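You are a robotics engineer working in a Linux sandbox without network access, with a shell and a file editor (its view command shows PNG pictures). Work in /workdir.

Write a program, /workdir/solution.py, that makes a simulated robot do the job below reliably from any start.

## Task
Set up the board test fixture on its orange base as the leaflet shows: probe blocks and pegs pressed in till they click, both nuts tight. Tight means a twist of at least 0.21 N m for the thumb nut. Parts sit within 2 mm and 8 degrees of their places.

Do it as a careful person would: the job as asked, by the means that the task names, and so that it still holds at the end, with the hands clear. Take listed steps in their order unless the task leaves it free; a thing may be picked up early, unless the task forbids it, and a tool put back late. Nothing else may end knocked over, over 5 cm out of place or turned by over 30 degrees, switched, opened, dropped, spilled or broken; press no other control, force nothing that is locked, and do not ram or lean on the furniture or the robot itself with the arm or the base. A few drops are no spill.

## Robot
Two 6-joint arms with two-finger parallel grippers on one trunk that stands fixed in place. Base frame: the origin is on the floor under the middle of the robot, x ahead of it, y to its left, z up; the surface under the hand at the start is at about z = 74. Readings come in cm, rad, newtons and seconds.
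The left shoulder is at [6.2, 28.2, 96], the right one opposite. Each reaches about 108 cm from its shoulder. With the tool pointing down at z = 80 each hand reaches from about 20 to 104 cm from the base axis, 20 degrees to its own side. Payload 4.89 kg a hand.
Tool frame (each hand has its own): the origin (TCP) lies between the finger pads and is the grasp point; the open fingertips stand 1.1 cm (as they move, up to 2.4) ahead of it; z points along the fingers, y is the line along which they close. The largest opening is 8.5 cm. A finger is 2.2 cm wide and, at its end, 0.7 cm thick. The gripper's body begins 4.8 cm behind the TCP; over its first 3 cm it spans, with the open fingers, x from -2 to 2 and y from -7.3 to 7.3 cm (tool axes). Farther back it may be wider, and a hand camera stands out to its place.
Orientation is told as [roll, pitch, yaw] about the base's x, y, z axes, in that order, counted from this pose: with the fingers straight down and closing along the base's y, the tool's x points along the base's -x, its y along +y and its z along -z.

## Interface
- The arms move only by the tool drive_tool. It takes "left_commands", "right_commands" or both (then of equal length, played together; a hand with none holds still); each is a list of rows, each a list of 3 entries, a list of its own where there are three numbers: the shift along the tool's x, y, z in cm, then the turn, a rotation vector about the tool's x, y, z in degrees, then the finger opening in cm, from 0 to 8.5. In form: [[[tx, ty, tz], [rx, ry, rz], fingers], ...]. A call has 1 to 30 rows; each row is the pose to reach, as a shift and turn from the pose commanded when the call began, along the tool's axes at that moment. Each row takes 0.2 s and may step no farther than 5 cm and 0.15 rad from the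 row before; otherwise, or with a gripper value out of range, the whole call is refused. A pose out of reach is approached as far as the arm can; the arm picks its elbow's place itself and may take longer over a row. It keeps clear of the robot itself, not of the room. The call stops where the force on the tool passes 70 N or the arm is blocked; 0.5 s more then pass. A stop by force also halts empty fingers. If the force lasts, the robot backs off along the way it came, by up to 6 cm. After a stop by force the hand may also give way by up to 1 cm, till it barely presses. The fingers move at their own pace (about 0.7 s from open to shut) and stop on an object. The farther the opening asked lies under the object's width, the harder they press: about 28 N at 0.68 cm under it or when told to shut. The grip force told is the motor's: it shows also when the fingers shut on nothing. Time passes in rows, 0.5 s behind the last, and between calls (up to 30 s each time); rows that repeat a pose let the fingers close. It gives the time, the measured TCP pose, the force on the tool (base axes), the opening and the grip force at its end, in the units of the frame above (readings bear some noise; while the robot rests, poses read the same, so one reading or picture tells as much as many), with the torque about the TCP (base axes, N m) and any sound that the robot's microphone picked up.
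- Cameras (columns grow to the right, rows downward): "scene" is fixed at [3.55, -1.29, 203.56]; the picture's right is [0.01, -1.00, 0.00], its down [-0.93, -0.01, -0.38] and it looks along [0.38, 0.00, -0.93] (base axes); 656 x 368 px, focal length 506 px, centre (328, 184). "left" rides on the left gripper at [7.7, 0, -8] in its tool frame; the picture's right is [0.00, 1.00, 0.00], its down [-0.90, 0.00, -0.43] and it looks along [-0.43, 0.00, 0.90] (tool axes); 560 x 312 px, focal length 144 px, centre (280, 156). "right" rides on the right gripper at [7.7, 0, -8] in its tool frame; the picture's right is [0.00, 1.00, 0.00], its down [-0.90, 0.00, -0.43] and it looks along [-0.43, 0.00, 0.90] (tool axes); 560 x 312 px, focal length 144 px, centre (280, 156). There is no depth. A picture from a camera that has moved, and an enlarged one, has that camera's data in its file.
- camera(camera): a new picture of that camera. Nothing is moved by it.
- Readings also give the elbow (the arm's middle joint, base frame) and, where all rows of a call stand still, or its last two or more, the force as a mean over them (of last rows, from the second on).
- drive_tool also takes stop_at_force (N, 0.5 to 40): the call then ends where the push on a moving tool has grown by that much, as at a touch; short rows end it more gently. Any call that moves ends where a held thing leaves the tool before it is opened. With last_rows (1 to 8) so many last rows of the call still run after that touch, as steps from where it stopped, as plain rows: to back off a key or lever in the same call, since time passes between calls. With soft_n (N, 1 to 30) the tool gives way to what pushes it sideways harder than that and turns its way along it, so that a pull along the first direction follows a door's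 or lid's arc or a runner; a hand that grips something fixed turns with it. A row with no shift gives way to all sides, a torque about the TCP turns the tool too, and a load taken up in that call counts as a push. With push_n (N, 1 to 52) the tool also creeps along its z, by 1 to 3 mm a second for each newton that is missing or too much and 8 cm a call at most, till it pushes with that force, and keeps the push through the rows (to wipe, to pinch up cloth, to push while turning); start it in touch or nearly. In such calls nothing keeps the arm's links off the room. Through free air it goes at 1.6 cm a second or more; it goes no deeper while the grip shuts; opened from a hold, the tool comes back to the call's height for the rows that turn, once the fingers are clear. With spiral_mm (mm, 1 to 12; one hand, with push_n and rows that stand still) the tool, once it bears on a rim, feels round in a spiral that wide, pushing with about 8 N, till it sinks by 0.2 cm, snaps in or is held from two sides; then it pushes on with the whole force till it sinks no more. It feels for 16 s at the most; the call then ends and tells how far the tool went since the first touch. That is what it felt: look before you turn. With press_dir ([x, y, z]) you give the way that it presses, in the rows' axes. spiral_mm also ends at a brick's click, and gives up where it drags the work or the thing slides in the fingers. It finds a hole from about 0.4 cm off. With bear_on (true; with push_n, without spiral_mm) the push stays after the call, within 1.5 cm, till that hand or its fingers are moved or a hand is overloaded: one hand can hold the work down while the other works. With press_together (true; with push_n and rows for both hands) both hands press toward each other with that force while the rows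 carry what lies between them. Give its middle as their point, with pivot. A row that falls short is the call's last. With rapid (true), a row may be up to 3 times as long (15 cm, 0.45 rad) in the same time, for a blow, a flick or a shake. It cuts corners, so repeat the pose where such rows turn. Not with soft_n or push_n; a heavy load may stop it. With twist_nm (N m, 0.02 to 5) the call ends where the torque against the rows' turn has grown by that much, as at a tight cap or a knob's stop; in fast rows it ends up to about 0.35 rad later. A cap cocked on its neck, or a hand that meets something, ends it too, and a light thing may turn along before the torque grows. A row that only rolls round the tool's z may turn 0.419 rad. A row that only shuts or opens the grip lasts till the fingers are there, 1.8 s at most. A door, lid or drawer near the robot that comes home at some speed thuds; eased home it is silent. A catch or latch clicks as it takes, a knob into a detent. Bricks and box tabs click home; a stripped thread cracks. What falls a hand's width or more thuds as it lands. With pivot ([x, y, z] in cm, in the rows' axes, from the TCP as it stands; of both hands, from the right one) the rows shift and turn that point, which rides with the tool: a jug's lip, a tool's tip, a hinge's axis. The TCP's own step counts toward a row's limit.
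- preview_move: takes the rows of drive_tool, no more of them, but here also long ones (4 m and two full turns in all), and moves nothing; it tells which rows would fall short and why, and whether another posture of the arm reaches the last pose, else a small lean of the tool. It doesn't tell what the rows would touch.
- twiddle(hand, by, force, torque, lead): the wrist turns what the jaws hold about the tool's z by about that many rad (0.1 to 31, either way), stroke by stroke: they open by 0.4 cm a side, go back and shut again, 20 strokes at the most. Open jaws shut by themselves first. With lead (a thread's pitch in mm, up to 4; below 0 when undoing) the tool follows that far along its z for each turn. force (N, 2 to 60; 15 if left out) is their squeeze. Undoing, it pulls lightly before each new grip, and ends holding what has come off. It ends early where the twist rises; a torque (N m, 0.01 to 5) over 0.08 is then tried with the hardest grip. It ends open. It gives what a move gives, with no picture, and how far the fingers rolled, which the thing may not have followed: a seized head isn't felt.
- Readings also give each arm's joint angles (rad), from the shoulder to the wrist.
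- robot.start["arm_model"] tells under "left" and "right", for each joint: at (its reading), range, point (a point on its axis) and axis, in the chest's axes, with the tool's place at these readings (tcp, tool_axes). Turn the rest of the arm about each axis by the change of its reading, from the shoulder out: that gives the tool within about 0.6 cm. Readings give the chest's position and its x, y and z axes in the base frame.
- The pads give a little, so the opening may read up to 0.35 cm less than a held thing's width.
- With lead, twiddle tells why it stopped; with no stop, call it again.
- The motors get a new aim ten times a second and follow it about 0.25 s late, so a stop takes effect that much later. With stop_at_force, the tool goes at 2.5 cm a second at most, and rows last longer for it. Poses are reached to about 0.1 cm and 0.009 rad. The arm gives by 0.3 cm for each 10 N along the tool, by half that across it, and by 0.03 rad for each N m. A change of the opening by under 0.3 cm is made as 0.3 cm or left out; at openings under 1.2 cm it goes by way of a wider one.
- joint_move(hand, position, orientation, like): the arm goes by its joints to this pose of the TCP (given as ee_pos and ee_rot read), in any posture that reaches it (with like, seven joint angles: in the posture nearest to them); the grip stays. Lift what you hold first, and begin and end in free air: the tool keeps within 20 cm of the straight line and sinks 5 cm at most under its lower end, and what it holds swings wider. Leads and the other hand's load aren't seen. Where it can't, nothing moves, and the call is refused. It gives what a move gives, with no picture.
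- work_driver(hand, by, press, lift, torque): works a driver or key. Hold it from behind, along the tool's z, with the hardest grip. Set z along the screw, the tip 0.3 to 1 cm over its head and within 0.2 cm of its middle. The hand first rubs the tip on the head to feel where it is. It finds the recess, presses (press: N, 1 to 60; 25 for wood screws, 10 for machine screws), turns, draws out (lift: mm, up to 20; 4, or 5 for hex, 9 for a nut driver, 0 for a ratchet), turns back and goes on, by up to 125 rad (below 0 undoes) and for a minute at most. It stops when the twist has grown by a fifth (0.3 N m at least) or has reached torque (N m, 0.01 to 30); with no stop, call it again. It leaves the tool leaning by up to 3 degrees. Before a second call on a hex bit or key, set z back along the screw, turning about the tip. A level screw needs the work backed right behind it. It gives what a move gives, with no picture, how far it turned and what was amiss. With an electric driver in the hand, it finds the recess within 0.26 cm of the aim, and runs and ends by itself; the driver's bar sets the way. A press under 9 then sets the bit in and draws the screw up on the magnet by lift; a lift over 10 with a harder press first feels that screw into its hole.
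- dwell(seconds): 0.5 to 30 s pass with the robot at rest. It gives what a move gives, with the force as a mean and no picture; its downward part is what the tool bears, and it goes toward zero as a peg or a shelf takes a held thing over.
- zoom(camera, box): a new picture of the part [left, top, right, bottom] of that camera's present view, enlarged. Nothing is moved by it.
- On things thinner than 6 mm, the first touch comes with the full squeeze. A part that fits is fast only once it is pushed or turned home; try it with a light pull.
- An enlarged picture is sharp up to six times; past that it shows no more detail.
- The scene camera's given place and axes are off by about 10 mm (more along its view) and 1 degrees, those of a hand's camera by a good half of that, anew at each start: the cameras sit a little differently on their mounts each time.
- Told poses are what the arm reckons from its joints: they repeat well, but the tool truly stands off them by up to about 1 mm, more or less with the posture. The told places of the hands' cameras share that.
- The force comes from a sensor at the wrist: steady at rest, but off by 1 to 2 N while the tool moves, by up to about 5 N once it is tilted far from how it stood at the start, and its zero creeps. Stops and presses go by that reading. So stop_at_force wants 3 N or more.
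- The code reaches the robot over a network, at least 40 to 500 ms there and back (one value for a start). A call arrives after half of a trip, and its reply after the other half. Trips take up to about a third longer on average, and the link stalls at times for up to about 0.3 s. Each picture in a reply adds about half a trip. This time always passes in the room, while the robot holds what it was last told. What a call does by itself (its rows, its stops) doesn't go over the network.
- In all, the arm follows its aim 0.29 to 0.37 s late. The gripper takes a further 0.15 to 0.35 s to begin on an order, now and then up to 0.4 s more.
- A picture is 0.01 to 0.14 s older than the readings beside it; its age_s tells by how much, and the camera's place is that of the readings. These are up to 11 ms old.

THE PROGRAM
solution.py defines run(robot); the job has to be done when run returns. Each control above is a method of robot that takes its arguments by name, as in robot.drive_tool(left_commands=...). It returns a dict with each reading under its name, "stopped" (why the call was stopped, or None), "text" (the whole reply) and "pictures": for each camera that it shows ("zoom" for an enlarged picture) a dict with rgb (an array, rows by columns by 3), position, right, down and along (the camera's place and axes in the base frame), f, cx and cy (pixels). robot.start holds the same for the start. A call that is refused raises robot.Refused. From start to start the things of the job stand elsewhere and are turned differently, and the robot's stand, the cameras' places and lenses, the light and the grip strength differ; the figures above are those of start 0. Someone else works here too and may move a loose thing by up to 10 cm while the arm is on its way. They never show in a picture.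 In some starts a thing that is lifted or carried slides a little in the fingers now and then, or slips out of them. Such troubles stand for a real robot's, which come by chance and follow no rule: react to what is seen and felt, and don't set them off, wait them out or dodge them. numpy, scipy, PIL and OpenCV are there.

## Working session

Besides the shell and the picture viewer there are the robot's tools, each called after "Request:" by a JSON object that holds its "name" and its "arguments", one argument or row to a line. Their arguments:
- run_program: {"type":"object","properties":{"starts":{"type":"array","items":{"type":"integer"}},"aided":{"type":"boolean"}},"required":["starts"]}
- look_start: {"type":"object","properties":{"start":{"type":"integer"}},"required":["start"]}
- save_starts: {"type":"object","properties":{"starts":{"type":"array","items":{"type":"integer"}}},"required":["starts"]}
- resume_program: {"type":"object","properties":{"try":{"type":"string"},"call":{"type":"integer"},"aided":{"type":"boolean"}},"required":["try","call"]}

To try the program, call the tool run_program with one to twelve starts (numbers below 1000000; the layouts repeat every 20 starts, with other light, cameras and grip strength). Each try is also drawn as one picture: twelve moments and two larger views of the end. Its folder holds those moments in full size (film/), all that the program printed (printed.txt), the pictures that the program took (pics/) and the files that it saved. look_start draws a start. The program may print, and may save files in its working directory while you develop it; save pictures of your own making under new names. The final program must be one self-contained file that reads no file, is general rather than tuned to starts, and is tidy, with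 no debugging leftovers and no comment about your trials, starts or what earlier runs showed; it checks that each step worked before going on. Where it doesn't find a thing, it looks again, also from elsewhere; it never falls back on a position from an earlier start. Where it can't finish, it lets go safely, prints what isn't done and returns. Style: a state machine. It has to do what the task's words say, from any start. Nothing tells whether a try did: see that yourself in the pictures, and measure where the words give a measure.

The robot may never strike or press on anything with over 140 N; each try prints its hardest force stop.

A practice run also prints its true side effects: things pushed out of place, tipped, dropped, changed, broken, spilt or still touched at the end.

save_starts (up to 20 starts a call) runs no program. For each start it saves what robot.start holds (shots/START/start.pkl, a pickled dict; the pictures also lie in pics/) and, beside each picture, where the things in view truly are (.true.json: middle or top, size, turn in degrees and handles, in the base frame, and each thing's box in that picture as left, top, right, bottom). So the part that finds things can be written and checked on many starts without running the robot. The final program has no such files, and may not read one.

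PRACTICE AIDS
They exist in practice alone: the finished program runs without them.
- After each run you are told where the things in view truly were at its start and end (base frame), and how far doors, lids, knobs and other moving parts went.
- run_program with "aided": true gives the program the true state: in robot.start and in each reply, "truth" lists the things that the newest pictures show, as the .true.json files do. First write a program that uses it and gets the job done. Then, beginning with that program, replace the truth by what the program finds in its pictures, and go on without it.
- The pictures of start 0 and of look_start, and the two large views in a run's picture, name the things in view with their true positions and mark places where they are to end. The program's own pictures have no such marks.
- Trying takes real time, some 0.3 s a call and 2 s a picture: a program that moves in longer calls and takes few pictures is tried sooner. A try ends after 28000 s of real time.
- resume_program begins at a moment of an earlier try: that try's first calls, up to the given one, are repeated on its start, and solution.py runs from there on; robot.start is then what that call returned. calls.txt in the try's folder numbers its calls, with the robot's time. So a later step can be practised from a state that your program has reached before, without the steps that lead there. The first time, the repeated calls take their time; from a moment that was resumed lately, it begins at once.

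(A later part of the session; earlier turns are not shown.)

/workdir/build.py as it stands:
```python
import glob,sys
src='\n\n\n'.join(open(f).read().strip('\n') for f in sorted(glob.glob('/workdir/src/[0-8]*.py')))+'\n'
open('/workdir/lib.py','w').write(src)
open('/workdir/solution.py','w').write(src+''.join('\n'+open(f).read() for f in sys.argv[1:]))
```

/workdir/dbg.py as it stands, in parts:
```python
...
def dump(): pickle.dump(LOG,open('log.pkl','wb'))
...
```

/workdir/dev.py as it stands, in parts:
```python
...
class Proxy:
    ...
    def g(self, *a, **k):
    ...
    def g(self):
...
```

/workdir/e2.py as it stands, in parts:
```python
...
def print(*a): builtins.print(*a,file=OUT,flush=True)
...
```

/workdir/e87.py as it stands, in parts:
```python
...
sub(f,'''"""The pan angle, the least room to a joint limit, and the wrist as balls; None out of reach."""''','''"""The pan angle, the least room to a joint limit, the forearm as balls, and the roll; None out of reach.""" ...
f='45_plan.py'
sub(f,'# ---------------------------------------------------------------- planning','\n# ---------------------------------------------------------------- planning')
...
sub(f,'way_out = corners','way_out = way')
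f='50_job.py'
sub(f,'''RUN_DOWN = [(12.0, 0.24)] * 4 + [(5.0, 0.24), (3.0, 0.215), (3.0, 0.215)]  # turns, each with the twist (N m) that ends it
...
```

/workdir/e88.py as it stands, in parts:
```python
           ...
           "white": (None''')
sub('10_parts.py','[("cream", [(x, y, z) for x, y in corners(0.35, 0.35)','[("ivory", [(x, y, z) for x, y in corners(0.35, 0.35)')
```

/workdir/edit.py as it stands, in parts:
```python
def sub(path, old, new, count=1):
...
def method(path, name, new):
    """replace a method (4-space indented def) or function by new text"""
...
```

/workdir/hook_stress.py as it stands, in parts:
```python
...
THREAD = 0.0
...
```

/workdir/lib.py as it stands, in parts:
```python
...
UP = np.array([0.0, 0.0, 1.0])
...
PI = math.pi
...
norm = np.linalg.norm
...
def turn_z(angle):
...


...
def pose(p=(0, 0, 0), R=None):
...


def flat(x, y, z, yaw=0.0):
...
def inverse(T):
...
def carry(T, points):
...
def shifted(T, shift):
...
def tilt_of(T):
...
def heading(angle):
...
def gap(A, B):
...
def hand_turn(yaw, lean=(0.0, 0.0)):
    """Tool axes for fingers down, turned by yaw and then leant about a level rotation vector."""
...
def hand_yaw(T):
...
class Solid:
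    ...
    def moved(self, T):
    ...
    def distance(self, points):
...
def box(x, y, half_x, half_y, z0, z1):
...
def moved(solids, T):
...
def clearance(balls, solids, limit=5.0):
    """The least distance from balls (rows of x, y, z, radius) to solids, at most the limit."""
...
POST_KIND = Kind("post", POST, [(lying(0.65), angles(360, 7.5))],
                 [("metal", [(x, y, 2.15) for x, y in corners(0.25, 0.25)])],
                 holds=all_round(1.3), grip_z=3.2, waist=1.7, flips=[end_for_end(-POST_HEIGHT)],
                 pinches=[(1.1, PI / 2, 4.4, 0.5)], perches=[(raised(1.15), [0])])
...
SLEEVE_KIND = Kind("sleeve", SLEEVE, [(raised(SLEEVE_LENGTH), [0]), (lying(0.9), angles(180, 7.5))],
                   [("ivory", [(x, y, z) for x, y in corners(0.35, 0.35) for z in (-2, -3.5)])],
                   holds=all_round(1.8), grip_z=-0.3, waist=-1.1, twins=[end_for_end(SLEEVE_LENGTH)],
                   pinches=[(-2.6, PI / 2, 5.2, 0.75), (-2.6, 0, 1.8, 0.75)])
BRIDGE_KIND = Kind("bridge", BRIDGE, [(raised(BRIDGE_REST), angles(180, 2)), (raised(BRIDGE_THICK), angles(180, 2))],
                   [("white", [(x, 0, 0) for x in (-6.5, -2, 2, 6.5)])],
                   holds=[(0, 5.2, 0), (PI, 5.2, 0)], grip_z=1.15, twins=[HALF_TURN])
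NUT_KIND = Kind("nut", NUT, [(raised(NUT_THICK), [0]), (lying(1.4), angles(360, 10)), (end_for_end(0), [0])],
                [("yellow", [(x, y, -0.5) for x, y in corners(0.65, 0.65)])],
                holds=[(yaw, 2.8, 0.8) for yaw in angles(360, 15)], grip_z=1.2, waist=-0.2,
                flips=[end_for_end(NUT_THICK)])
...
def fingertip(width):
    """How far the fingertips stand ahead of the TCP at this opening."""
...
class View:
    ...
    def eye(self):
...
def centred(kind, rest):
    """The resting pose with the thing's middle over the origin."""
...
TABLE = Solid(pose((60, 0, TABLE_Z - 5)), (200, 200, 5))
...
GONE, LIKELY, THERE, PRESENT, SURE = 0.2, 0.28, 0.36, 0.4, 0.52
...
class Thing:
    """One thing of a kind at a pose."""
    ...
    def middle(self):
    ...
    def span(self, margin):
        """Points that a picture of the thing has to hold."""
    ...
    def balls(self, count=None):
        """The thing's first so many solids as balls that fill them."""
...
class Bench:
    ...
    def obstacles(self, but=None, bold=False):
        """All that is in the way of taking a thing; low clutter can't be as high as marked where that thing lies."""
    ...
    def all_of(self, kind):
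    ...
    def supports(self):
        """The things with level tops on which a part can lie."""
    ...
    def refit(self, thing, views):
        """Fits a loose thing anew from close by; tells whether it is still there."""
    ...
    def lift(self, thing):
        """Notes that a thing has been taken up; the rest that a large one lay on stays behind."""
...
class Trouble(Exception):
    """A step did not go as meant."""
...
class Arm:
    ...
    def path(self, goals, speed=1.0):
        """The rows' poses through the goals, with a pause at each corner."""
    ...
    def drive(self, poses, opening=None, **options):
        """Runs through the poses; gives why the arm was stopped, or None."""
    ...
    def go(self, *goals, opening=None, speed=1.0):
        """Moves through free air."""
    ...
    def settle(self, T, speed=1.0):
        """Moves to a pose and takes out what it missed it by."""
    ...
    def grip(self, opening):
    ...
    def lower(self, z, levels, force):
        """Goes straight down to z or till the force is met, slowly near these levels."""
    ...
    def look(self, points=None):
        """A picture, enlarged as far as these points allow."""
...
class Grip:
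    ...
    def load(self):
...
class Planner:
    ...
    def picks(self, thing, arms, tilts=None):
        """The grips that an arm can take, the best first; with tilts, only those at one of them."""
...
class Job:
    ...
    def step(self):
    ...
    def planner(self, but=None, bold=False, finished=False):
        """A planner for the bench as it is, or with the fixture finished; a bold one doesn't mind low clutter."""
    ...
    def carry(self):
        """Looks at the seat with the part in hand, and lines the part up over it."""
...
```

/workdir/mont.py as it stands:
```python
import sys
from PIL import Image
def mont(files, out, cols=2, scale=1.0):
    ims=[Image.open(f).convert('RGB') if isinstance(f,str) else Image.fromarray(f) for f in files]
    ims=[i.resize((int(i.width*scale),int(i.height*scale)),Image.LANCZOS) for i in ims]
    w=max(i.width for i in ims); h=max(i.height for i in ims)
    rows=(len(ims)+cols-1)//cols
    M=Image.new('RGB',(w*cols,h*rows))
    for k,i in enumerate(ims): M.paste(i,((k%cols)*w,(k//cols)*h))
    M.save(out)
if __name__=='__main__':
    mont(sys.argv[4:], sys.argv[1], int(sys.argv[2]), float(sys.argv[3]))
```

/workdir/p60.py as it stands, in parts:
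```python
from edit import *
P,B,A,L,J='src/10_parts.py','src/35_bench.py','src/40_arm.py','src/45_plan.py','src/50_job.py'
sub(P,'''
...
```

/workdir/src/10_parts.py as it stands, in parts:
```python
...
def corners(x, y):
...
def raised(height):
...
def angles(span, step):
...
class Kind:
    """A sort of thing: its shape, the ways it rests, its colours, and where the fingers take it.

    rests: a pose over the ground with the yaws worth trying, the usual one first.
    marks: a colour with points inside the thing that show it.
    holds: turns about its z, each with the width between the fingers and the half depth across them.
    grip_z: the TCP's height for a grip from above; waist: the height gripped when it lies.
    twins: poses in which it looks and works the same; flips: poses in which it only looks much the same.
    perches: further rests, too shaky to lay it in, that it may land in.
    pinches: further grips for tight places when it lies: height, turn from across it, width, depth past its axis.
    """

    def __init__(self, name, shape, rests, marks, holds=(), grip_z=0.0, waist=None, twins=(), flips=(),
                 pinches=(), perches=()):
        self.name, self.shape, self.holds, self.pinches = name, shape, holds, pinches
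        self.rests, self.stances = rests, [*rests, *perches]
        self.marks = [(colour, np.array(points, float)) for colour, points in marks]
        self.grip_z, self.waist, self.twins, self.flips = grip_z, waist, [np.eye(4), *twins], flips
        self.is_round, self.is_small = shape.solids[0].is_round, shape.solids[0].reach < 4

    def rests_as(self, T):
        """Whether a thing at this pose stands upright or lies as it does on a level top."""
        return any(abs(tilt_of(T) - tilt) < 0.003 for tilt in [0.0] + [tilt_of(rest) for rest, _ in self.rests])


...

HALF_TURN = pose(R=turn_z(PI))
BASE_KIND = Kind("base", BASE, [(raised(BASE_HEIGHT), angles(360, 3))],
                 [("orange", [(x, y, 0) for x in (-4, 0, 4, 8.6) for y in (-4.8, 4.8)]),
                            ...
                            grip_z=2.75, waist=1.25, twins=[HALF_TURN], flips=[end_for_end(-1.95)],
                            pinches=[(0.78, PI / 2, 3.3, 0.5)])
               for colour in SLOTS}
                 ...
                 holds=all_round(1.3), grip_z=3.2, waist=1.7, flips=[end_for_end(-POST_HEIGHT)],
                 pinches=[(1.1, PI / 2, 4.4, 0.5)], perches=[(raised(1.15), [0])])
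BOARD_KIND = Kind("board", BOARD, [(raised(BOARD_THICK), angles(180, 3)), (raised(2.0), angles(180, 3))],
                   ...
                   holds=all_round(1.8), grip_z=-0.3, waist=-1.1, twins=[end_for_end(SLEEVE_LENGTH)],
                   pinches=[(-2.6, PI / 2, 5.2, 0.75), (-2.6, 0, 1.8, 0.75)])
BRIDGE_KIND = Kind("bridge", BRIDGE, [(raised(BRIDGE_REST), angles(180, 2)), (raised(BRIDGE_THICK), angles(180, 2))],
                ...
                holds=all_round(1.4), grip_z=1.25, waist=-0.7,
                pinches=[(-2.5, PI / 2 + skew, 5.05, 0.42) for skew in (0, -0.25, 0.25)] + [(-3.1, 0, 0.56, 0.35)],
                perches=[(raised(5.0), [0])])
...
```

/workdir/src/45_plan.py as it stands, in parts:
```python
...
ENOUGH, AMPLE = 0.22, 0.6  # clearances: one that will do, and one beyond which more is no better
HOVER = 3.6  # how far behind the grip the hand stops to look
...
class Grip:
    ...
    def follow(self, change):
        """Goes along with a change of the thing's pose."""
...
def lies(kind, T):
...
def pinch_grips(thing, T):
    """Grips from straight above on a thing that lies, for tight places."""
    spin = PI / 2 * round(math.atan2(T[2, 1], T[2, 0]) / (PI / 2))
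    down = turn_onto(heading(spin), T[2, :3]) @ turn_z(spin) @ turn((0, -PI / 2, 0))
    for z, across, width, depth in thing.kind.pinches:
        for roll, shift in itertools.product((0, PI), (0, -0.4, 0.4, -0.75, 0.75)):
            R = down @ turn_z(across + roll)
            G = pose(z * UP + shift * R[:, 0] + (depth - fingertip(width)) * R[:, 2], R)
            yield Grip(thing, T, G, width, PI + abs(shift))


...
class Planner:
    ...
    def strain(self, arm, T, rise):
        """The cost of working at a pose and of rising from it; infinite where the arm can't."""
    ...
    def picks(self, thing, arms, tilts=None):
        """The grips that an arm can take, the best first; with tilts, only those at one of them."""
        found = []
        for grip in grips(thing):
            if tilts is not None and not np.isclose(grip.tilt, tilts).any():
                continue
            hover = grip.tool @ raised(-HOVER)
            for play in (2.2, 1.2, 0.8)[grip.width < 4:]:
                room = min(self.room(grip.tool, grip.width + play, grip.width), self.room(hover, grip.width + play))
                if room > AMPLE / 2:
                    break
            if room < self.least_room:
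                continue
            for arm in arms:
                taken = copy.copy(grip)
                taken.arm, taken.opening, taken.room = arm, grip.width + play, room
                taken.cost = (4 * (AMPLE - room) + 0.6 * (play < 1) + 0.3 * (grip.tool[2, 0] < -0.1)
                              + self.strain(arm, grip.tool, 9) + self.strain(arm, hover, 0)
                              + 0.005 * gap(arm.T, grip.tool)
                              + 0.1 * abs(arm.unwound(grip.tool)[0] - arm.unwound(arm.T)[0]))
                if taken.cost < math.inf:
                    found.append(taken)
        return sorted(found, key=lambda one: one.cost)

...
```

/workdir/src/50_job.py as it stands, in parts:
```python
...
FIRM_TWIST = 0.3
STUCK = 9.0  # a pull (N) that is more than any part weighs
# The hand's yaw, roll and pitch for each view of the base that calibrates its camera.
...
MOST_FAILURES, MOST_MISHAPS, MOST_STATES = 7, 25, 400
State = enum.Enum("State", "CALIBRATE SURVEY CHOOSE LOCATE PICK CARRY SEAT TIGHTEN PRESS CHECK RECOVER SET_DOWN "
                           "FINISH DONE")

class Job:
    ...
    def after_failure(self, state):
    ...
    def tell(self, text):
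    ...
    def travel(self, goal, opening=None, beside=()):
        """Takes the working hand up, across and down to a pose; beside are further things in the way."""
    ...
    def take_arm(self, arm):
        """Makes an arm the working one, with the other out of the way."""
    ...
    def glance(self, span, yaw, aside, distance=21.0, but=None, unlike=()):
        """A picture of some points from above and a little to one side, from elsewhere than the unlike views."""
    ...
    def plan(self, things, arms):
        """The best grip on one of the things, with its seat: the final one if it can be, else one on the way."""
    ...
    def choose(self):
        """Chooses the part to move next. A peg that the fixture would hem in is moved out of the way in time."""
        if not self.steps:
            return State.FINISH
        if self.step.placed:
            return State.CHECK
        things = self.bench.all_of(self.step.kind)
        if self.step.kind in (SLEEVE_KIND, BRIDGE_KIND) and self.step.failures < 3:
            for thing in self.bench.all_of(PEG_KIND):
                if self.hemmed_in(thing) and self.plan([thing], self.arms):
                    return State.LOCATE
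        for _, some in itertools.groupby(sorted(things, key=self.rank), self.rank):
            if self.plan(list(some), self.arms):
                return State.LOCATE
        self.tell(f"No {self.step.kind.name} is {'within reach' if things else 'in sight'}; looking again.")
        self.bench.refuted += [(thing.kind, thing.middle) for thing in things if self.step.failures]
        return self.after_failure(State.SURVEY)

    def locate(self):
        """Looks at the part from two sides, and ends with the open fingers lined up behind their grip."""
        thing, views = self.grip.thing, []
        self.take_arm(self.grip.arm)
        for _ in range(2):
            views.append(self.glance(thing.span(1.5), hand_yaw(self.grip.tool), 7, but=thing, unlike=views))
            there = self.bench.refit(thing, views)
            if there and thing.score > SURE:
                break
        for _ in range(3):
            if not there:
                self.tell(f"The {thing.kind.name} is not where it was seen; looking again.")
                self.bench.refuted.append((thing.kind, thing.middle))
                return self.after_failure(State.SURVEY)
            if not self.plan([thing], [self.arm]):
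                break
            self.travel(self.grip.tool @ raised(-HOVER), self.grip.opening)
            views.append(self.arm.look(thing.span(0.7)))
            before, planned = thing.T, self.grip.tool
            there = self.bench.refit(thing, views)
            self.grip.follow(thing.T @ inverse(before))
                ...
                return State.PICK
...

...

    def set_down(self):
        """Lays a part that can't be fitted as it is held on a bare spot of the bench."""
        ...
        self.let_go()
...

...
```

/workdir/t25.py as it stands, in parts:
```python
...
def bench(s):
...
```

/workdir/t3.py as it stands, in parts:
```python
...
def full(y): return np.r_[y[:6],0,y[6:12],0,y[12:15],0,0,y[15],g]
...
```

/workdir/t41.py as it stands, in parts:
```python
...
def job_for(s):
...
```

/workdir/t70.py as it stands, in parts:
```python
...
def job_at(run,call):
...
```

```bash
cd /workdir && export OMP_NUM_THREADS=1 && cp -r src src_bak10 && cat > mc.py <<'EOF'
from t41 import *
import random
def staged(s,n):
    j=job_for(s); B=j.bench
    for _ in range(n):
        st=j.steps.pop(0); B.lift(B.all_of(st.kind)[0]); B.fitted.append(Thing(st.kind,shifted(st.place,-THREAD*UP*(st.kind is NUT_KIND))))
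    B.lift(B.all_of(j.step.kind)[0])
    return j
def dense(th):
    out=[]
    for s in th.solids:
        if s.is_round: out+=[np.r_[carry(s.T,(0,0,z)),s.half[0]] for z in np.linspace(-1,1,7)*max(s.half[2]-s.half[0]*.7,0.01)]
        else: return th.balls()
    return np.array(out)
def sample(j,rng):
    B=j.bench; kind=j.step.kind; obs=B.obstacles()
    while True:
        r=rng.normal(size=2)*(9,8); p=carry(B.base,(*r,0))
        if not 38<p[0]<85: continue
        sup=max((s for s in B.supports() if s.distance(np.r_[p[:2],s.T[2,3]])<-0.3 ),key=lambda s:s.T[2,3]+s.half[2])
        z=sup.T[2,3]+sup.half[2]
        rests=[r for r,_ in kind.rests if tilt_of(r)>.5] or [kind.rests[0][0] if kind is not BRIDGE_KIND else kind.rests[1][0]]
        if kind is NUT_KIND: rests=[kind.rests[0][0],kind.rests[2][0]]
        rest=rests[rng.integers(len(rests))]
        yaw=rng.uniform(0,2*PI); T=flat(*p[:2],z,yaw)@centred(kind,rest)
        others=[o for o in obs if not (np.allclose(o.T,sup.T) and np.allclose(o.half,sup.half))]
        ok=lambda T: clearance(dense(Thing(kind,T)),others)>0
        if not ok(T): continue
        if kind in (POST_KIND,SLEEVE_KIND) and rng.random()<.7:
            d=heading(yaw+PI/2); 
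            for k in range(int(rng.uniform(0,150))):
                T2=shifted(T,.1*d)
                if not ok(T2): break
                T=T2
            m=Thing(kind,T).middle
            if sup.distance(np.r_[m[:2],sup.T[2,3]])>-0.1 or not 36<m[0]<88: continue
        return T,z
if __name__=='__main__':
    rng=np.random.default_rng(1); S=[]
    for name,stages,count in (('post',(4,5,6,7),160),('block',(0,1,2,3),60),('sleeve',(9,10),60),('peg',(14,15,16,17),60),('nut',(12,13),60),('board',(8,),40),('bridge',(11,),40)):
        for k in range(count):
            s,n=k%20,stages[rng.integers(len(stages))]
            T,z=sample(staged(s,n),rng); S.append((name,s,n,T,z))
    pickle.dump(S,open('data/mc.pkl','wb'))
EOF
time python mc.py && cat > mc2.py <<'EOF'
from mc import *
S=pickle.load(open('data/mc.pkl','rb'))
names=sys.argv[2].split(',') if len(sys.argv)>2 else None
R=collections.defaultdict(list)
for i,(name,s,n,T,z) in list(enumerate(S))[int(sys.argv[1])::2]:
    if names and name not in names: continue
    j=staged(s,n); th=Thing(j.step.kind,T); j.bench.loose.append(th)
    room=max([g.room for g in j.planner(th,bold=True).picks(th,j.arms)]+[-1])
    R[name].append((i,room,z))
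for name,r in R.items():
    r=np.array(r); print(name,len(r),'none',(r[:,1]<-.15).sum(),'(on table %d)'%((r[:,1]<-.15)&(r[:,2]<75)).sum(),'<.05',(r[:,1]<.05).sum(),'<.22',(r[:,1]<.22).sum(),r[r[:,1]<-.15,0].astype(int).tolist())
EOF
cat two.sh; time bash two.sh mc2.py
```

```text
(OMP_NUM_THREADS=1 python $1 0 $2 > /tmp/a.txt 2>&1 & OMP_NUM_THREADS=1 python $1 1 $2 > /tmp/b.txt 2>&1; wait); cat /tmp/a.txt /tmp/b.txt
post 80 none 10 (on table 8) <.05 21 <.22 55 [32, 44, 62, 66, 80, 90, 102, 130, 144, 150]
block 30 none 0 (on table 0) <.05 3 <.22 10 []
sleeve 30 none 0 (on table 0) <.05 1 <.22 11 []
peg 30 none 1 (on table 0) <.05 1 <.22 8 [332]
nut 30 none 3 (on table 0) <.05 4 <.22 14 [382, 394, 396]
board 20 none 6 (on table 3) <.05 6 <.22 7 [400, 416, 420, 426, 428, 434]
bridge 20 none 5 (on table 2) <.05 5 <.22 19 [454, 458, 464, 472, 476]
post 80 none 20 (on table 15) <.05 28 <.22 50 [1, 3, 5, 9, 17, 25, 27, 41, 45, 57, 65, 91, 111, 129, 139, 143, 145, 147, 157, 159]
block 30 none 0 (on table 0) <.05 2 <.22 12 []
sleeve 30 none 5 (on table 1) <.05 7 <.22 13 [233, 237, 239, 243, 263]
peg 30 none 1 (on table 0) <.05 4 <.22 12 [327]
nut 30 none 3 (on table 1) <.05 5 <.22 15 [345, 363, 367]
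board 20 none 1 (on table 1) <.05 1 <.22 1 [425]
bridge 20 none 5 (on table 2) <.05 5 <.22 16 [455, 463, 471, 475, 479]
real	0m9.735s
user	0m9.415s
sys	0m0.249s

real	0m32.527s
user	1m3.959s
sys	0m0.307s
```

```bash
cd /workdir && export OMP_NUM_THREADS=1 && cat > mc3.py <<'EOF'
from mc import *
import lib
S=pickle.load(open('data/mc.pkl','rb'))
bad=[32, 44, 62, 66, 80, 90, 102, 130, 144, 150,1, 3, 5, 9, 17, 25, 27, 41, 45, 57, 65, 91, 111, 129, 139, 143, 145, 147, 157, 159]
from t70 import job_at
real=[('30_121',258),('30_128',381),('30_135',169),('30_129',305),('30_130',342),('30_138',361)]
fam={'skew.25':[(1.1,PI/2+s,4.4,.5) for s in (-.25,.25)],'skew.12':[(1.1,PI/2+s,4.4,.5) for s in (-.12,.12)],'ends':[(z,0,1.3,.5) for z in (.2,2.2)],'shallow':[(1.1,PI/2,4.4,.25)],'endsshallow':[(z,0,1.3,.2) for z in (.2,1.2,2.2)],'pin':[(-1.4,0,.6,.4)]}
def cases():
    for i in bad:
        name,s,n,T,z=S[i]; j=staged(s,n); th=Thing(j.step.kind,T); j.bench.loose.append(th); yield i,j,th
    for r,c in real:
        j=job_at(r,c); yield r,j,[t for t in j.bench.all_of(POST_KIND) if t.T[2,2]<.5][0]
if __name__=='__main__':
  for i,j,th in list(cases())[int(sys.argv[1])::2]:
    out=[]
    pl=j.planner(th,bold=True)
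    for f,p in fam.items():
        POST_KIND.pinches=p
        room=max([g.room for g in pl.picks(th,j.arms)]+[-1]); out.append(f"{f}:{room:.2f}" if room>-1 else '')
    near=[(np.round(s.half,1).tolist(),round(clearance(dense(th),[s]),1)) for s in pl.obstacles if clearance(shifted(np.eye(4),0)[:0] if 0 else dense(th)+[0,0,.0,0],[s])<2 and s.T[2,3]+s.half[2]>th.T[2,3]-.3]
    print(i,'z%.0f'%th.T[2,3],' '.join(filter(None,out)),'|',near[:4])
EOF
time bash two.sh mc3.py
```

```text
32 z75 skew.25:0.07 skew.12:0.02 | [([11.0, 6.0, 1.6], 0.0)]
62 z75  | [([11.0, 6.0, 1.6], 0.1)]
80 z75 skew.25:0.37 skew.12:-0.03 ends:-0.15 endsshallow:-0.15 pin:0.60 | [([11.0, 6.0, 1.6], 0.4)]
102 z75 skew.25:0.13 pin:0.06 | [([11.0, 6.0, 1.6], 0.0)]
144 z78 skew.25:0.15 skew.12:0.15 pin:-0.02 | [([0.6, 1.2, 0.8], 1.1), ([0.1, 0.9, 0.3], 2.0), ([0.6, 1.2, 0.8], 1.1), ([0.1, 0.9, 0.3], 1.9)]
1 z78 pin:0.25 | [([0.6, 1.2, 0.8], 0.0), ([0.1, 0.9, 0.3], 1.1), ([0.6, 0.6, 1.2], 0.2), ([0.2, 0.2, 0.4], 1.5)]
5 z75 skew.25:0.41 skew.12:0.15 | [([11.0, 6.0, 1.6], 0.0)]
17 z75 skew.25:-0.08 ends:0.01 endsshallow:0.07 | [([11.0, 6.0, 1.6], 0.1)]
27 z75 ends:0.31 endsshallow:0.31 pin:0.60 | [([10.6, 2.6, 0.5], 0.5)]
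45 z75 pin:-0.15 | [([10.6, 2.6, 0.5], 0.5), ([0.7, 0.7, 0.7], 0.9), ([0.3, 0.3, 1.8], 1.5)]
65 z75  | [([10.6, 2.6, 0.5], 0.8), ([0.9, 0.9, 2.6], 1.9)]
111 z75  | [([10.6, 2.6, 0.5], 1.6), ([5.5, 6.0, 0.4], 0.0)]
139 z75 skew.25:0.48 skew.12:0.06 | [([11.0, 6.0, 1.6], 0.0)]
145 z78 skew.25:-0.07 ends:-0.05 shallow:-0.08 endsshallow:-0.05 pin:0.60 | [([0.4, 0.4, 4.0], 0.1)]
157 z75 skew.25:0.02 | [([11.0, 6.0, 1.6], 0.0)]
30_121 z78 ends:-0.01 endsshallow:-0.01 | [([0.6, 1.2, 0.8], 1.1), ([0.1, 0.9, 0.3], 1.9), ([0.6, 1.2, 0.8], 0.2), ([0.1, 0.9, 0.3], 1.3)]
30_135 z78 ends:0.15 endsshallow:0.36 pin:0.25 | [([0.4, 0.4, 4.0], 0.1), ([0.6, 1.2, 0.8], 1.6)]
30_130 z75 shallow:-0.14 | [([11.0, 6.0, 1.6], 0.6), ([0.3, 0.3, 1.8], 0.5)]
44 z78 ends:0.15 endsshallow:0.45 pin:0.25 | [([0.6, 1.2, 0.8], 1.9), ([0.6, 1.2, 0.8], 0.8), ([0.1, 0.9, 0.3], 1.6), ([0.6, 1.2, 0.8], 0.0)]
66 z75  | [([6.8, 2.8, 0.1], 0.3), ([1.3, 0.9, 0.6], 1.8)]
90 z75 skew.25:-0.00 pin:0.40 | [([11.0, 6.0, 1.6], 0.0)]
130 z75 ends:0.60 endsshallow:0.60 pin:0.60 | [([10.6, 2.6, 0.5], 0.5)]
150 z75  | [([11.0, 6.0, 1.6], 0.0), ([0.9, 0.9, 2.6], 1.5)]
3 z75 ends:0.08 endsshallow:0.08 | [([11.0, 6.0, 1.6], 0.0)]
9 z78 skew.25:-0.09 ends:0.12 shallow:-0.12 endsshallow:0.12 pin:0.25 | [([0.4, 0.4, 4.0], 0.0)]
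25 z75 ends:0.38 endsshallow:0.38 pin:0.60 | [([11.0, 6.0, 1.6], 0.0)]
41 z78 skew.25:-0.13 ends:0.15 endsshallow:0.24 pin:0.25 | [([0.4, 0.4, 4.0], 0.0), ([0.6, 1.2, 0.8], 1.9)]
57 z78 skew.25:-0.11 ends:0.09 shallow:-0.13 endsshallow:0.09 pin:0.25 | [([0.4, 0.4, 4.0], 0.0)]
91 z75  | [([10.6, 2.6, 0.5], 0.5)]
129 z75  | [([9.2, 6.8, 2.0], 0.5), ([10.6, 2.6, 0.5], 0.5)]
143 z75 skew.25:0.52 skew.12:0.16 | [([5.5, 6.0, 0.4], 0.2)]
147 z75  | [([6.8, 2.8, 0.1], 1.0)]
159 z75 pin:0.60 | [([11.0, 6.0, 1.6], 0.0)]
30_128 z78 ends:0.15 endsshallow:0.21 pin:0.36 | [([1.5, 0.9, 0.9], 0.1), ([0.6, 0.6, 1.2], 0.6), ([0.2, 0.2, 0.4], 1.9), ([0.3, 0.3, 1.8], 1.6)]
30_129 z75  | [([11.0, 6.0, 1.6], 0.3), ([9.2, 6.8, 2.0], 0.7)]
30_138 z75 skew.25:0.20 | [([11.0, 6.0, 1.6], 1.1), ([10.6, 2.6, 0.5], 1.6)]
real	0m7.205s
user	0m13.840s
sys	0m0.381s
```

```bash
cd /workdir && export OMP_NUM_THREADS=1 && python - <<'EOF'
from edit import *
sub('45_plan.py','''    for z, across, width, depth in thing.kind.pinches:
        for roll, shift in itertools.product((0, PI), (0, -0.4, 0.4, -0.75, 0.75)):''','''    for z, across, width, depth, reach in thing.kind.pinches:
        for roll, shift in itertools.product((0, PI), np.linspace(-reach, reach, 1 + 2 * round(reach / 0.4))):''')
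sub('10_parts.py','''    pinches: further grips for tight places when it lies: height, turn from across it, width, depth past its axis.
''','''    pinches: further grips for tight places when it lies: the height, the turn from across it, the width,
    the depth past its axis, and how far the pads may stand off to either side.
''')
sub('10_parts.py','pinches=[(0.78, PI / 2, 3.3, 0.5)]','pinches=[(0.78, PI / 2, 3.3, 0.5, 0.75)]')
sub('10_parts.py','''                 pinches=[(1.1, PI / 2, 4.4, 0.5)], perches=[(raised(1.15), [0])])''','''                 pinches=[(1.1, PI / 2 + skew, 4.4 * math.cos(skew) + 0.4 * abs(skew), 0.45, 0.75) for skew in SKEWS]
                 + [(1.2, 0, 1.3, 0.3, 1.65), (-1.3, 0, 0.6, 0.35, 0.0)], perches=[(raised(1.15), [0])])''')
sub('10_parts.py','pinches=[(-2.6, PI / 2, 5.2, 0.75), (-2.6, 0, 1.8, 0.75)]','pinches=[(-2.6, PI / 2, 5.2, 0.75, 0.75), (-2.6, 0, 1.8, 0.45, 2.8)]')
sub('10_parts.py','pinches=[(-2.5, PI / 2 + skew, 5.05, 0.42) for skew in (0, -0.25, 0.25)] + [(-3.1, 0, 0.56, 0.35)],','pinches=[(-2.5, PI / 2 + skew, 5.05, 0.42, 0.75) for skew in SKEWS] + [(-3.1, 0, 0.56, 0.35, 0.75)],')
sub('10_parts.py','HALF_TURN = pose(R=turn_z(PI))','HALF_TURN = pose(R=turn_z(PI))\nSKEWS = (0, -0.25, 0.25)')
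sub('45_plan.py','+ self.strain(arm, grip.tool, 9) + self.strain(arm, hover, 0)','+ min(self.strain(arm, grip.tool, 9), 3 + self.strain(arm, grip.tool, 3))\n                              + self.strain(arm, hover, 0)')
EOF
python build.py >/dev/null; time bash two.sh mc2.py; cat > mc4.py <<'EOF'
from mc import *
from mont import mont
S=pickle.load(open('data/mc.pkl','rb'))
def plan_view(j,th,txt,extra=()):
    im=np.full((300,300,3),235,np.uint8); c=th.middle[:2]; k=11
    def px(p): return np.c_[150-(p[:,1]-c[1])*k,150-(p[:,0]-c[0])*k].astype(np.int32)
    def poly(s,col,fill):
        pts=carry(s.T,[(s.half[0]*math.cos(a),s.half[0]*math.sin(a),z*s.half[2]) for a in angles(360,20) for z in (-1,1)]) if s.is_round else s.corners()
        cv2.drawContours(im,[cv2.convexHull(px(pts))],0,col,-1 if fill else 1)
    for s in sorted(j.bench.obstacles(th),key=lambda s:s.corners()[:,2].max()):
        h=s.corners()[:,2].max()-74; g=int(max(30,210-h*16)); poly(s,(g,g,g),True); poly(s,(0,0,0),False)
    for s in th.solids: poly(s,(255,0,0),True)
    for s in extra: poly(s,(0,160,0),False)
    cv2.putText(im,txt,(3,14),0,.5,(0,0,255),1); return im
if __name__=='__main__':
    ims=[]
    for i in map(int,sys.argv[1:]):
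        name,s,n,T,z=S[i]; j=staged(s,n); th=Thing(j.step.kind,T); j.bench.loose.append(th)
        ims.append(plan_view(j,th,f"{i} {name} z{z-74:.1f} x{th.middle[0]:.0f}"))
    mont(ims,'v/a.png',7,0.85)
EOF
```

```text
post 80 none 3 (on table 3) <.05 7 <.22 19 [62, 66, 150]
block 30 none 0 (on table 0) <.05 3 <.22 10 []
sleeve 30 none 0 (on table 0) <.05 0 <.22 4 []
peg 30 none 1 (on table 0) <.05 1 <.22 8 [332]
nut 30 none 3 (on table 0) <.05 4 <.22 14 [382, 394, 396]
board 20 none 6 (on table 3) <.05 6 <.22 7 [400, 416, 420, 426, 428, 434]
bridge 20 none 5 (on table 2) <.05 5 <.22 19 [454, 458, 464, 472, 476]
post 80 none 5 (on table 5) <.05 12 <.22 17 [45, 65, 91, 111, 147]
block 30 none 0 (on table 0) <.05 3 <.22 12 []
sleeve 30 none 4 (on table 1) <.05 5 <.22 8 [233, 237, 239, 243]
peg 30 none 1 (on table 0) <.05 4 <.22 12 [327]
nut 30 none 3 (on table 1) <.05 5 <.22 15 [345, 363, 367]
board 20 none 1 (on table 1) <.05 1 <.22 1 [425]
bridge 20 none 5 (on table 2) <.05 5 <.22 16 [455, 463, 471, 475, 479]
real	0m47.149s
user	1m33.042s
sys	0m0.323s
```

```bash
cd /workdir && export OMP_NUM_THREADS=1 && python mc4.py 62 66 150 45 65 91 111 147 332 327 382 394 396 345 363 367 400 416 420 426 428 434 425 454 458 464 472 476 455 463 471 475 233 237 239
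```

```text
(no output)
```

View /workdir/v/a.png

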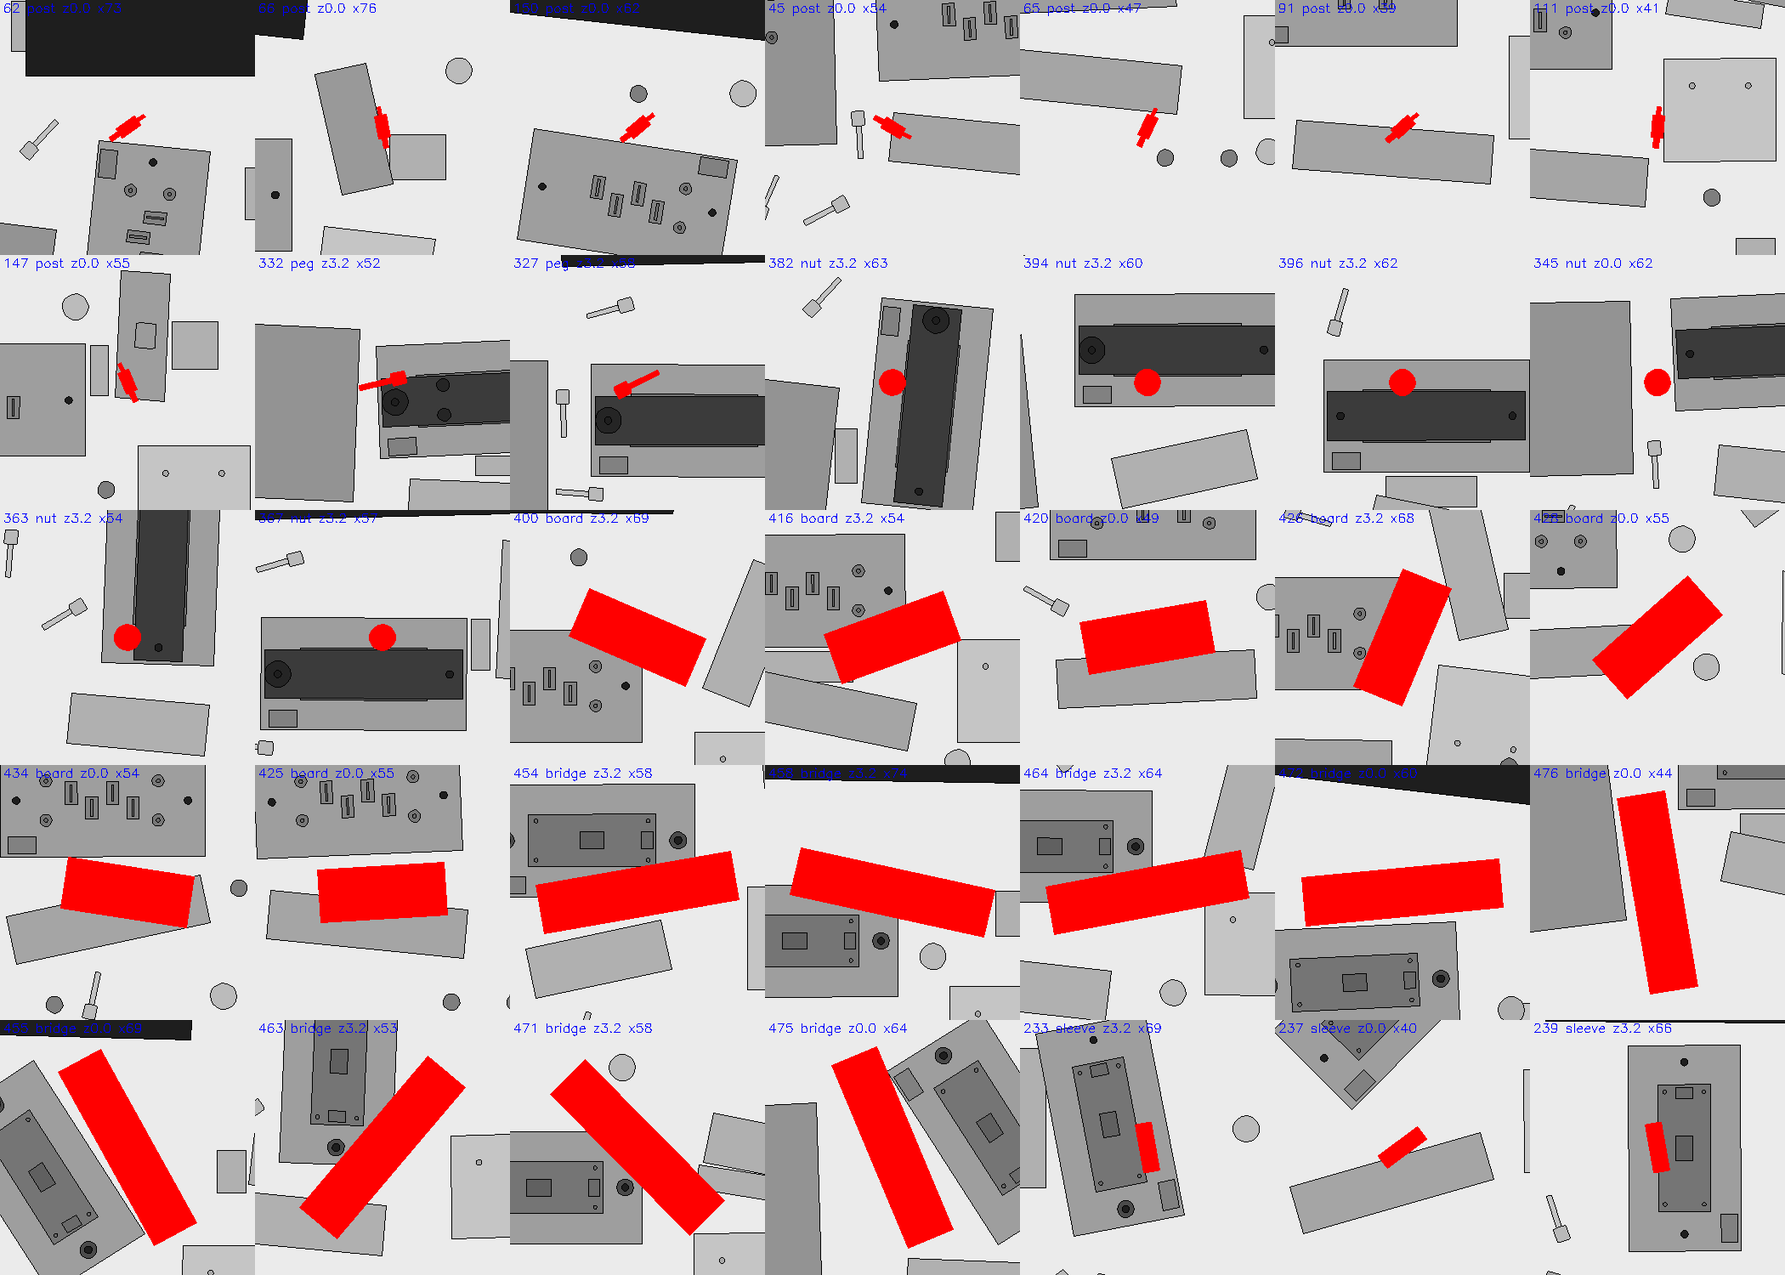

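```bash
cd /workdir && export OMP_NUM_THREADS=1 && python - <<'EOF'
from edit import *
s=open('src/45_plan.py').read().rstrip('\n')
s+='''

    def slides(self, thing, arms):
        """Shifts in short steps that take a thing to where it can be gripped; one that rolls goes along its axis."""
        rolls = thing.kind.is_round and lies(thing.kind, thing.T)
        yaws = math.atan2(thing.T[1, 2], thing.T[0, 2]) + np.array([0, PI]) if rolls else angles(360, 15)
        body, ground = thing.balls() + (0, 0, 0.3, 0), np.array([(*thing.middle[:2], thing.bottom - 0.3, 0)])
        margin = clearance(body, self.obstacles, 0.1) - 0.1
        for length, yaw in itertools.product((2, 3.5, 5, 8, 12), yaws):
            shifts = np.outer(np.arange(0, length + 0.1, 0.5), heading(yaw))
            if all(clearance(body + (*shift, 0), self.obstacles, 0.1) > margin
                   and clearance(ground + (*shift, 0), self.obstacles + [TABLE]) < 0 for shift in shifts):
                if any(grip.room > ENOUGH for grip in self.picks(Thing(thing.kind, shifted(thing.T, shifts[-3])), arms)):
                    yield shifts

    def drag(self, thing, arms):
        """How shut fingertips on top of a thing can slide it into the open: arm, tool's pose and shift; or None."""
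        top = max(thing.balls(), key=lambda ball: ball[2] + ball[3] - 0.02 * norm(ball[:3] - thing.middle))
        tools = [pose(top[:3] + (top[3] + fingertip(0)) * UP + aside * heading(yaw), hand_turn(yaw))
                 for aside in (0, -0.7, 0.7) for yaw in angles(360, 15)]
        for shifts in itertools.islice(self.slides(thing, arms), 8):
            found = [(max(self.strain(arm, shifted(tool, shift), HOVER) for shift in shifts[[0, -1]]) - 4 * room
                      + norm((tool[:3, 3] - top[:3])[:2]), arm, tool)
                     for tool in tools for arm in arms
                     if (room := min(self.room(shifted(tool, shift), 0) for shift in shifts[::2])) > self.least_room]
            cost, arm, tool = min(found, key=lambda one: one[0], default=(math.inf, None, None))
            if cost < math.inf:
                return arm, tool, shifts[-1]
        return None
'''
open('src/45_plan.py','w').write(s)
sub('50_job.py','"CALIBRATE SURVEY CHOOSE LOCATE PICK CARRY SEAT TIGHTEN PRESS CHECK RECOVER SET_DOWN "\n                           "FINISH DONE"','"CALIBRATE SURVEY CHOOSE LOCATE PICK CARRY SEAT TIGHTEN PRESS CHECK RECOVER FREE "\n                           "SET_DOWN FINISH DONE"')
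sub('50_job.py','''        for _, some in itertools.groupby(sorted(things, key=self.rank), self.rank):
            if self.plan(list(some), self.arms):
                return State.LOCATE
        self.tell(f"No {self.step.kind.name} is {'within reach' if things else 'in sight'}; looking again.")
        self.bench.refuted += [(thing.kind, thing.middle) for thing in things if self.step.failures]
        return self.after_failure(State.SURVEY)
''','''        for rank, some in itertools.groupby(sorted(things, key=self.rank), self.rank):
            if self.plan(list(some), self.arms):
                return State.LOCATE
            if rank == 0 and self.step.failures < 3:
                break
        self.tell(f"No {self.step.kind.name} is {'within reach' if things else 'in sight'}; looking again.")
        return self.after_failure(State.FREE if things else State.SURVEY)

    def inspect(self, thing, yaw, views):
        """Adds views of a part from up to two sides, and tells whether it is there."""
        for _ in range(2):
            views.append(self.glance(thing.span(1.5), yaw, 7, but=thing, unlike=views))
            there = self.bench.refit(thing, views)
            if there and thing.score > SURE:
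                break
        return there

    def after_missing(self, thing):
        self.tell(f"The {thing.kind.name} is not where it was seen; looking again.")
        self.bench.refuted.append((thing.kind, thing.middle))
        return self.after_failure(State.SURVEY)
''')
method('50_job.py','locate','''
    def locate(self):
        """Looks at the part from close by, and ends with the open fingers lined up behind their grip."""
        thing, views = self.grip.thing, []
        self.take_arm(self.grip.arm)
        there = self.inspect(thing, hand_yaw(self.grip.tool), views)
        for _ in range(3):
            if not there:
                return self.after_missing(thing)
            if not self.plan([thing], [self.arm]):
                break
            self.travel(self.grip.tool @ raised(-HOVER), self.grip.opening)
            views.append(self.arm.look(thing.span(0.7)))
            before, planned = thing.T, self.grip.tool
            there = self.bench.refit(thing, views)
            self.grip.follow(thing.T @ inverse(before))
            if there and gap(planned, self.grip.tool) < 0.6 and norm((planned - self.grip.tool)[:3, :3]) < 0.2:
                return State.PICK
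        return self.after_failure(State.CHOOSE)
''')
sub('50_job.py','''    def set_down(self):''','''    def free(self):
        """Looks closely at a part that has no grip, and if it is hemmed in, drags it out under the fingertips."""
        thing = min(self.bench.all_of(self.step.kind), key=self.rank)
        self.take_arm(min(self.arms, key=lambda arm: norm(arm.root - thing.middle)))
        if not self.inspect(thing, 0.0, []):
            return self.after_missing(thing)
        if self.plan([thing], self.arms):
            return State.LOCATE
        way = self.planner(thing, bold=True).drag(thing, self.arms)
        if way is None:
            return State.SURVEY if thing.score > SURE else self.after_missing(thing)
        arm, tool, shift = way
        self.take_arm(arm)
        self.travel(shifted(tool, HOVER * UP), 0.0)
        arm.settle(shifted(tool, (HOVER - 0.5) * UP))
        if not arm.lower(tool[2, 3] - 0.6, (tool[2, 3],), 4) or arm.T[2, 3] > tool[2, 3] + 0.5:
            raise Trouble(f"the fingertips missed the {thing.kind.name}")
        pressed = shifted(arm.T, -DRAG_DEPTH * UP)
        arm.drive(arm.path([pressed, shifted(pressed, shift)], 0.06), stop_at_force=25)
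        thing.T = shifted(thing.T, (arm.T - pressed)[:3, 3] * (1, 1, 0))
        arm.go(shifted(arm.aim, HOVER * UP), speed=0.3)
        return State.CHOOSE

    def set_down(self):''')
sub('50_job.py','STUCK = 9.0','DRAG_DEPTH = 0.2  # how far the hand is sent past its touch, to press with some 8 N\nSTUCK = 9.0')
EOF
python build.py >/dev/null; python lint.py; cat > mc5.py <<'EOF'
from mc4 import *
from t70 import job_at
def cases():
    for i in [62,150,111,345,382,363,367,327,472,455,475,476,233]:
        name,s,n,T,z=S[i]; j=staged(s,n); th=Thing(j.step.kind,T); j.bench.loose.append(th); yield i,j,th
    for r,c in [('30_121',258),('30_128',381),('30_135',169),('30_129',305),('30_130',342),('30_138',361),('30_123',642),('30_124',297)]:
        j=job_at(r,c); yield r,j,[t for t in j.bench.all_of(j.step.kind) if t.T[2,2]<.5 or not t.kind.is_small][0]
ims=[]
for i,j,th in cases():
    j.step.failures=1; t=time.time(); ok=j.plan([th],j.arms); t1=time.time()-t
    w=j.planner(th,bold=True).drag(th,j.arms)
    print(i,th.kind.name,ok and (round(np.degrees(j.grip.tilt)),round(j.grip.width,1),round(j.grip.room,2),j.seat_aim.final),'%.1fs'%t1,w and (w[0].side,w[2].round(1)),'%.1fs'%(time.time()-t-t1))
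    ex=moved(th.solids,pose(w[2]))+[box(0,0,1.1,.7,0,1).moved(w[1])] if w else []
    if ok: ex+=[box(0,s*(j.grip.opening/2+.35),1.1,.35,1,2).moved(j.grip.tool) for s in (-1,1)]
    ims.append(plan_view(j,th,f"{i}",ex))
mont(ims,'v/a.png',7,0.85)
EOF
python mc5.py
```

```text
unused top ['run']
unused method Job calibrate
unused method Job survey
unused method Job choose
unused method Job locate
unused method Job pick
unused method Job carry
unused method Job seat
unused method Job tighten
unused method Job press
unused method Job check
unused method Job recover
unused method Job free
unused method Job set_down
unused method Job finish
unread attrs set()
undefined []
long [1639]
62 post False 0.5s ('left', array([ 1.2, -1.6,  0. ])) 0.4s
150 post False 0.6s ('right', array([ 2.2, -2.7,  0. ])) 0.8s
111 post False 0.5s ('left', array([-8. ,  0.6,  0. ])) 1.1s
345 nut False 0.7s None 0.5s
382 nut False 0.3s ('left', array([-3. ,  1.7,  0. ])) 2.3s
363 nut False 0.2s None 1.8s
367 nut False 1.1s None 1.0s
327 peg False 0.8s None 1.3s
472 bridge False 0.0s ('left', array([3.5, 0. , 0. ])) 0.6s
455 bridge False 0.0s ('left', array([-0. , -3.5,  0. ])) 0.6s
475 bridge False 0.0s ('left', array([0., 2., 0.])) 0.5s
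476 bridge False 0.0s ('left', array([-4.3, -2.5,  0. ])) 0.7s
233 sleeve False 1.1s None 1.1s
30_121 post (227, 1.3, -0.12, False) 3.9s None 0.3s
30_128 post (180, 0.6, 0.3, False) 2.2s None 0.0s
30_135 post (227, 1.3, 0.24, False) 1.7s ('left', array([-1.8, -0.8,  0. ])) 0.5s
30_129 post (180, 4.4, -0.12, False) 3.7s None 2.1s
30_130 post False 1.1s ('left', array([0.9, 3.4, 0. ])) 1.2s
30_138 post (201, 4.4, 0.18, False) 3.1s ('left', array([-0.9, -1.8,  0. ])) 0.7s
30_123 bridge False 0.0s ('left', array([3. , 1.7, 0. ])) 0.7s
30_124 board (0, 1.8, 0.6, True) 0.0s ('left', array([0.5, 1.9, 0. ])) 0.4s
```

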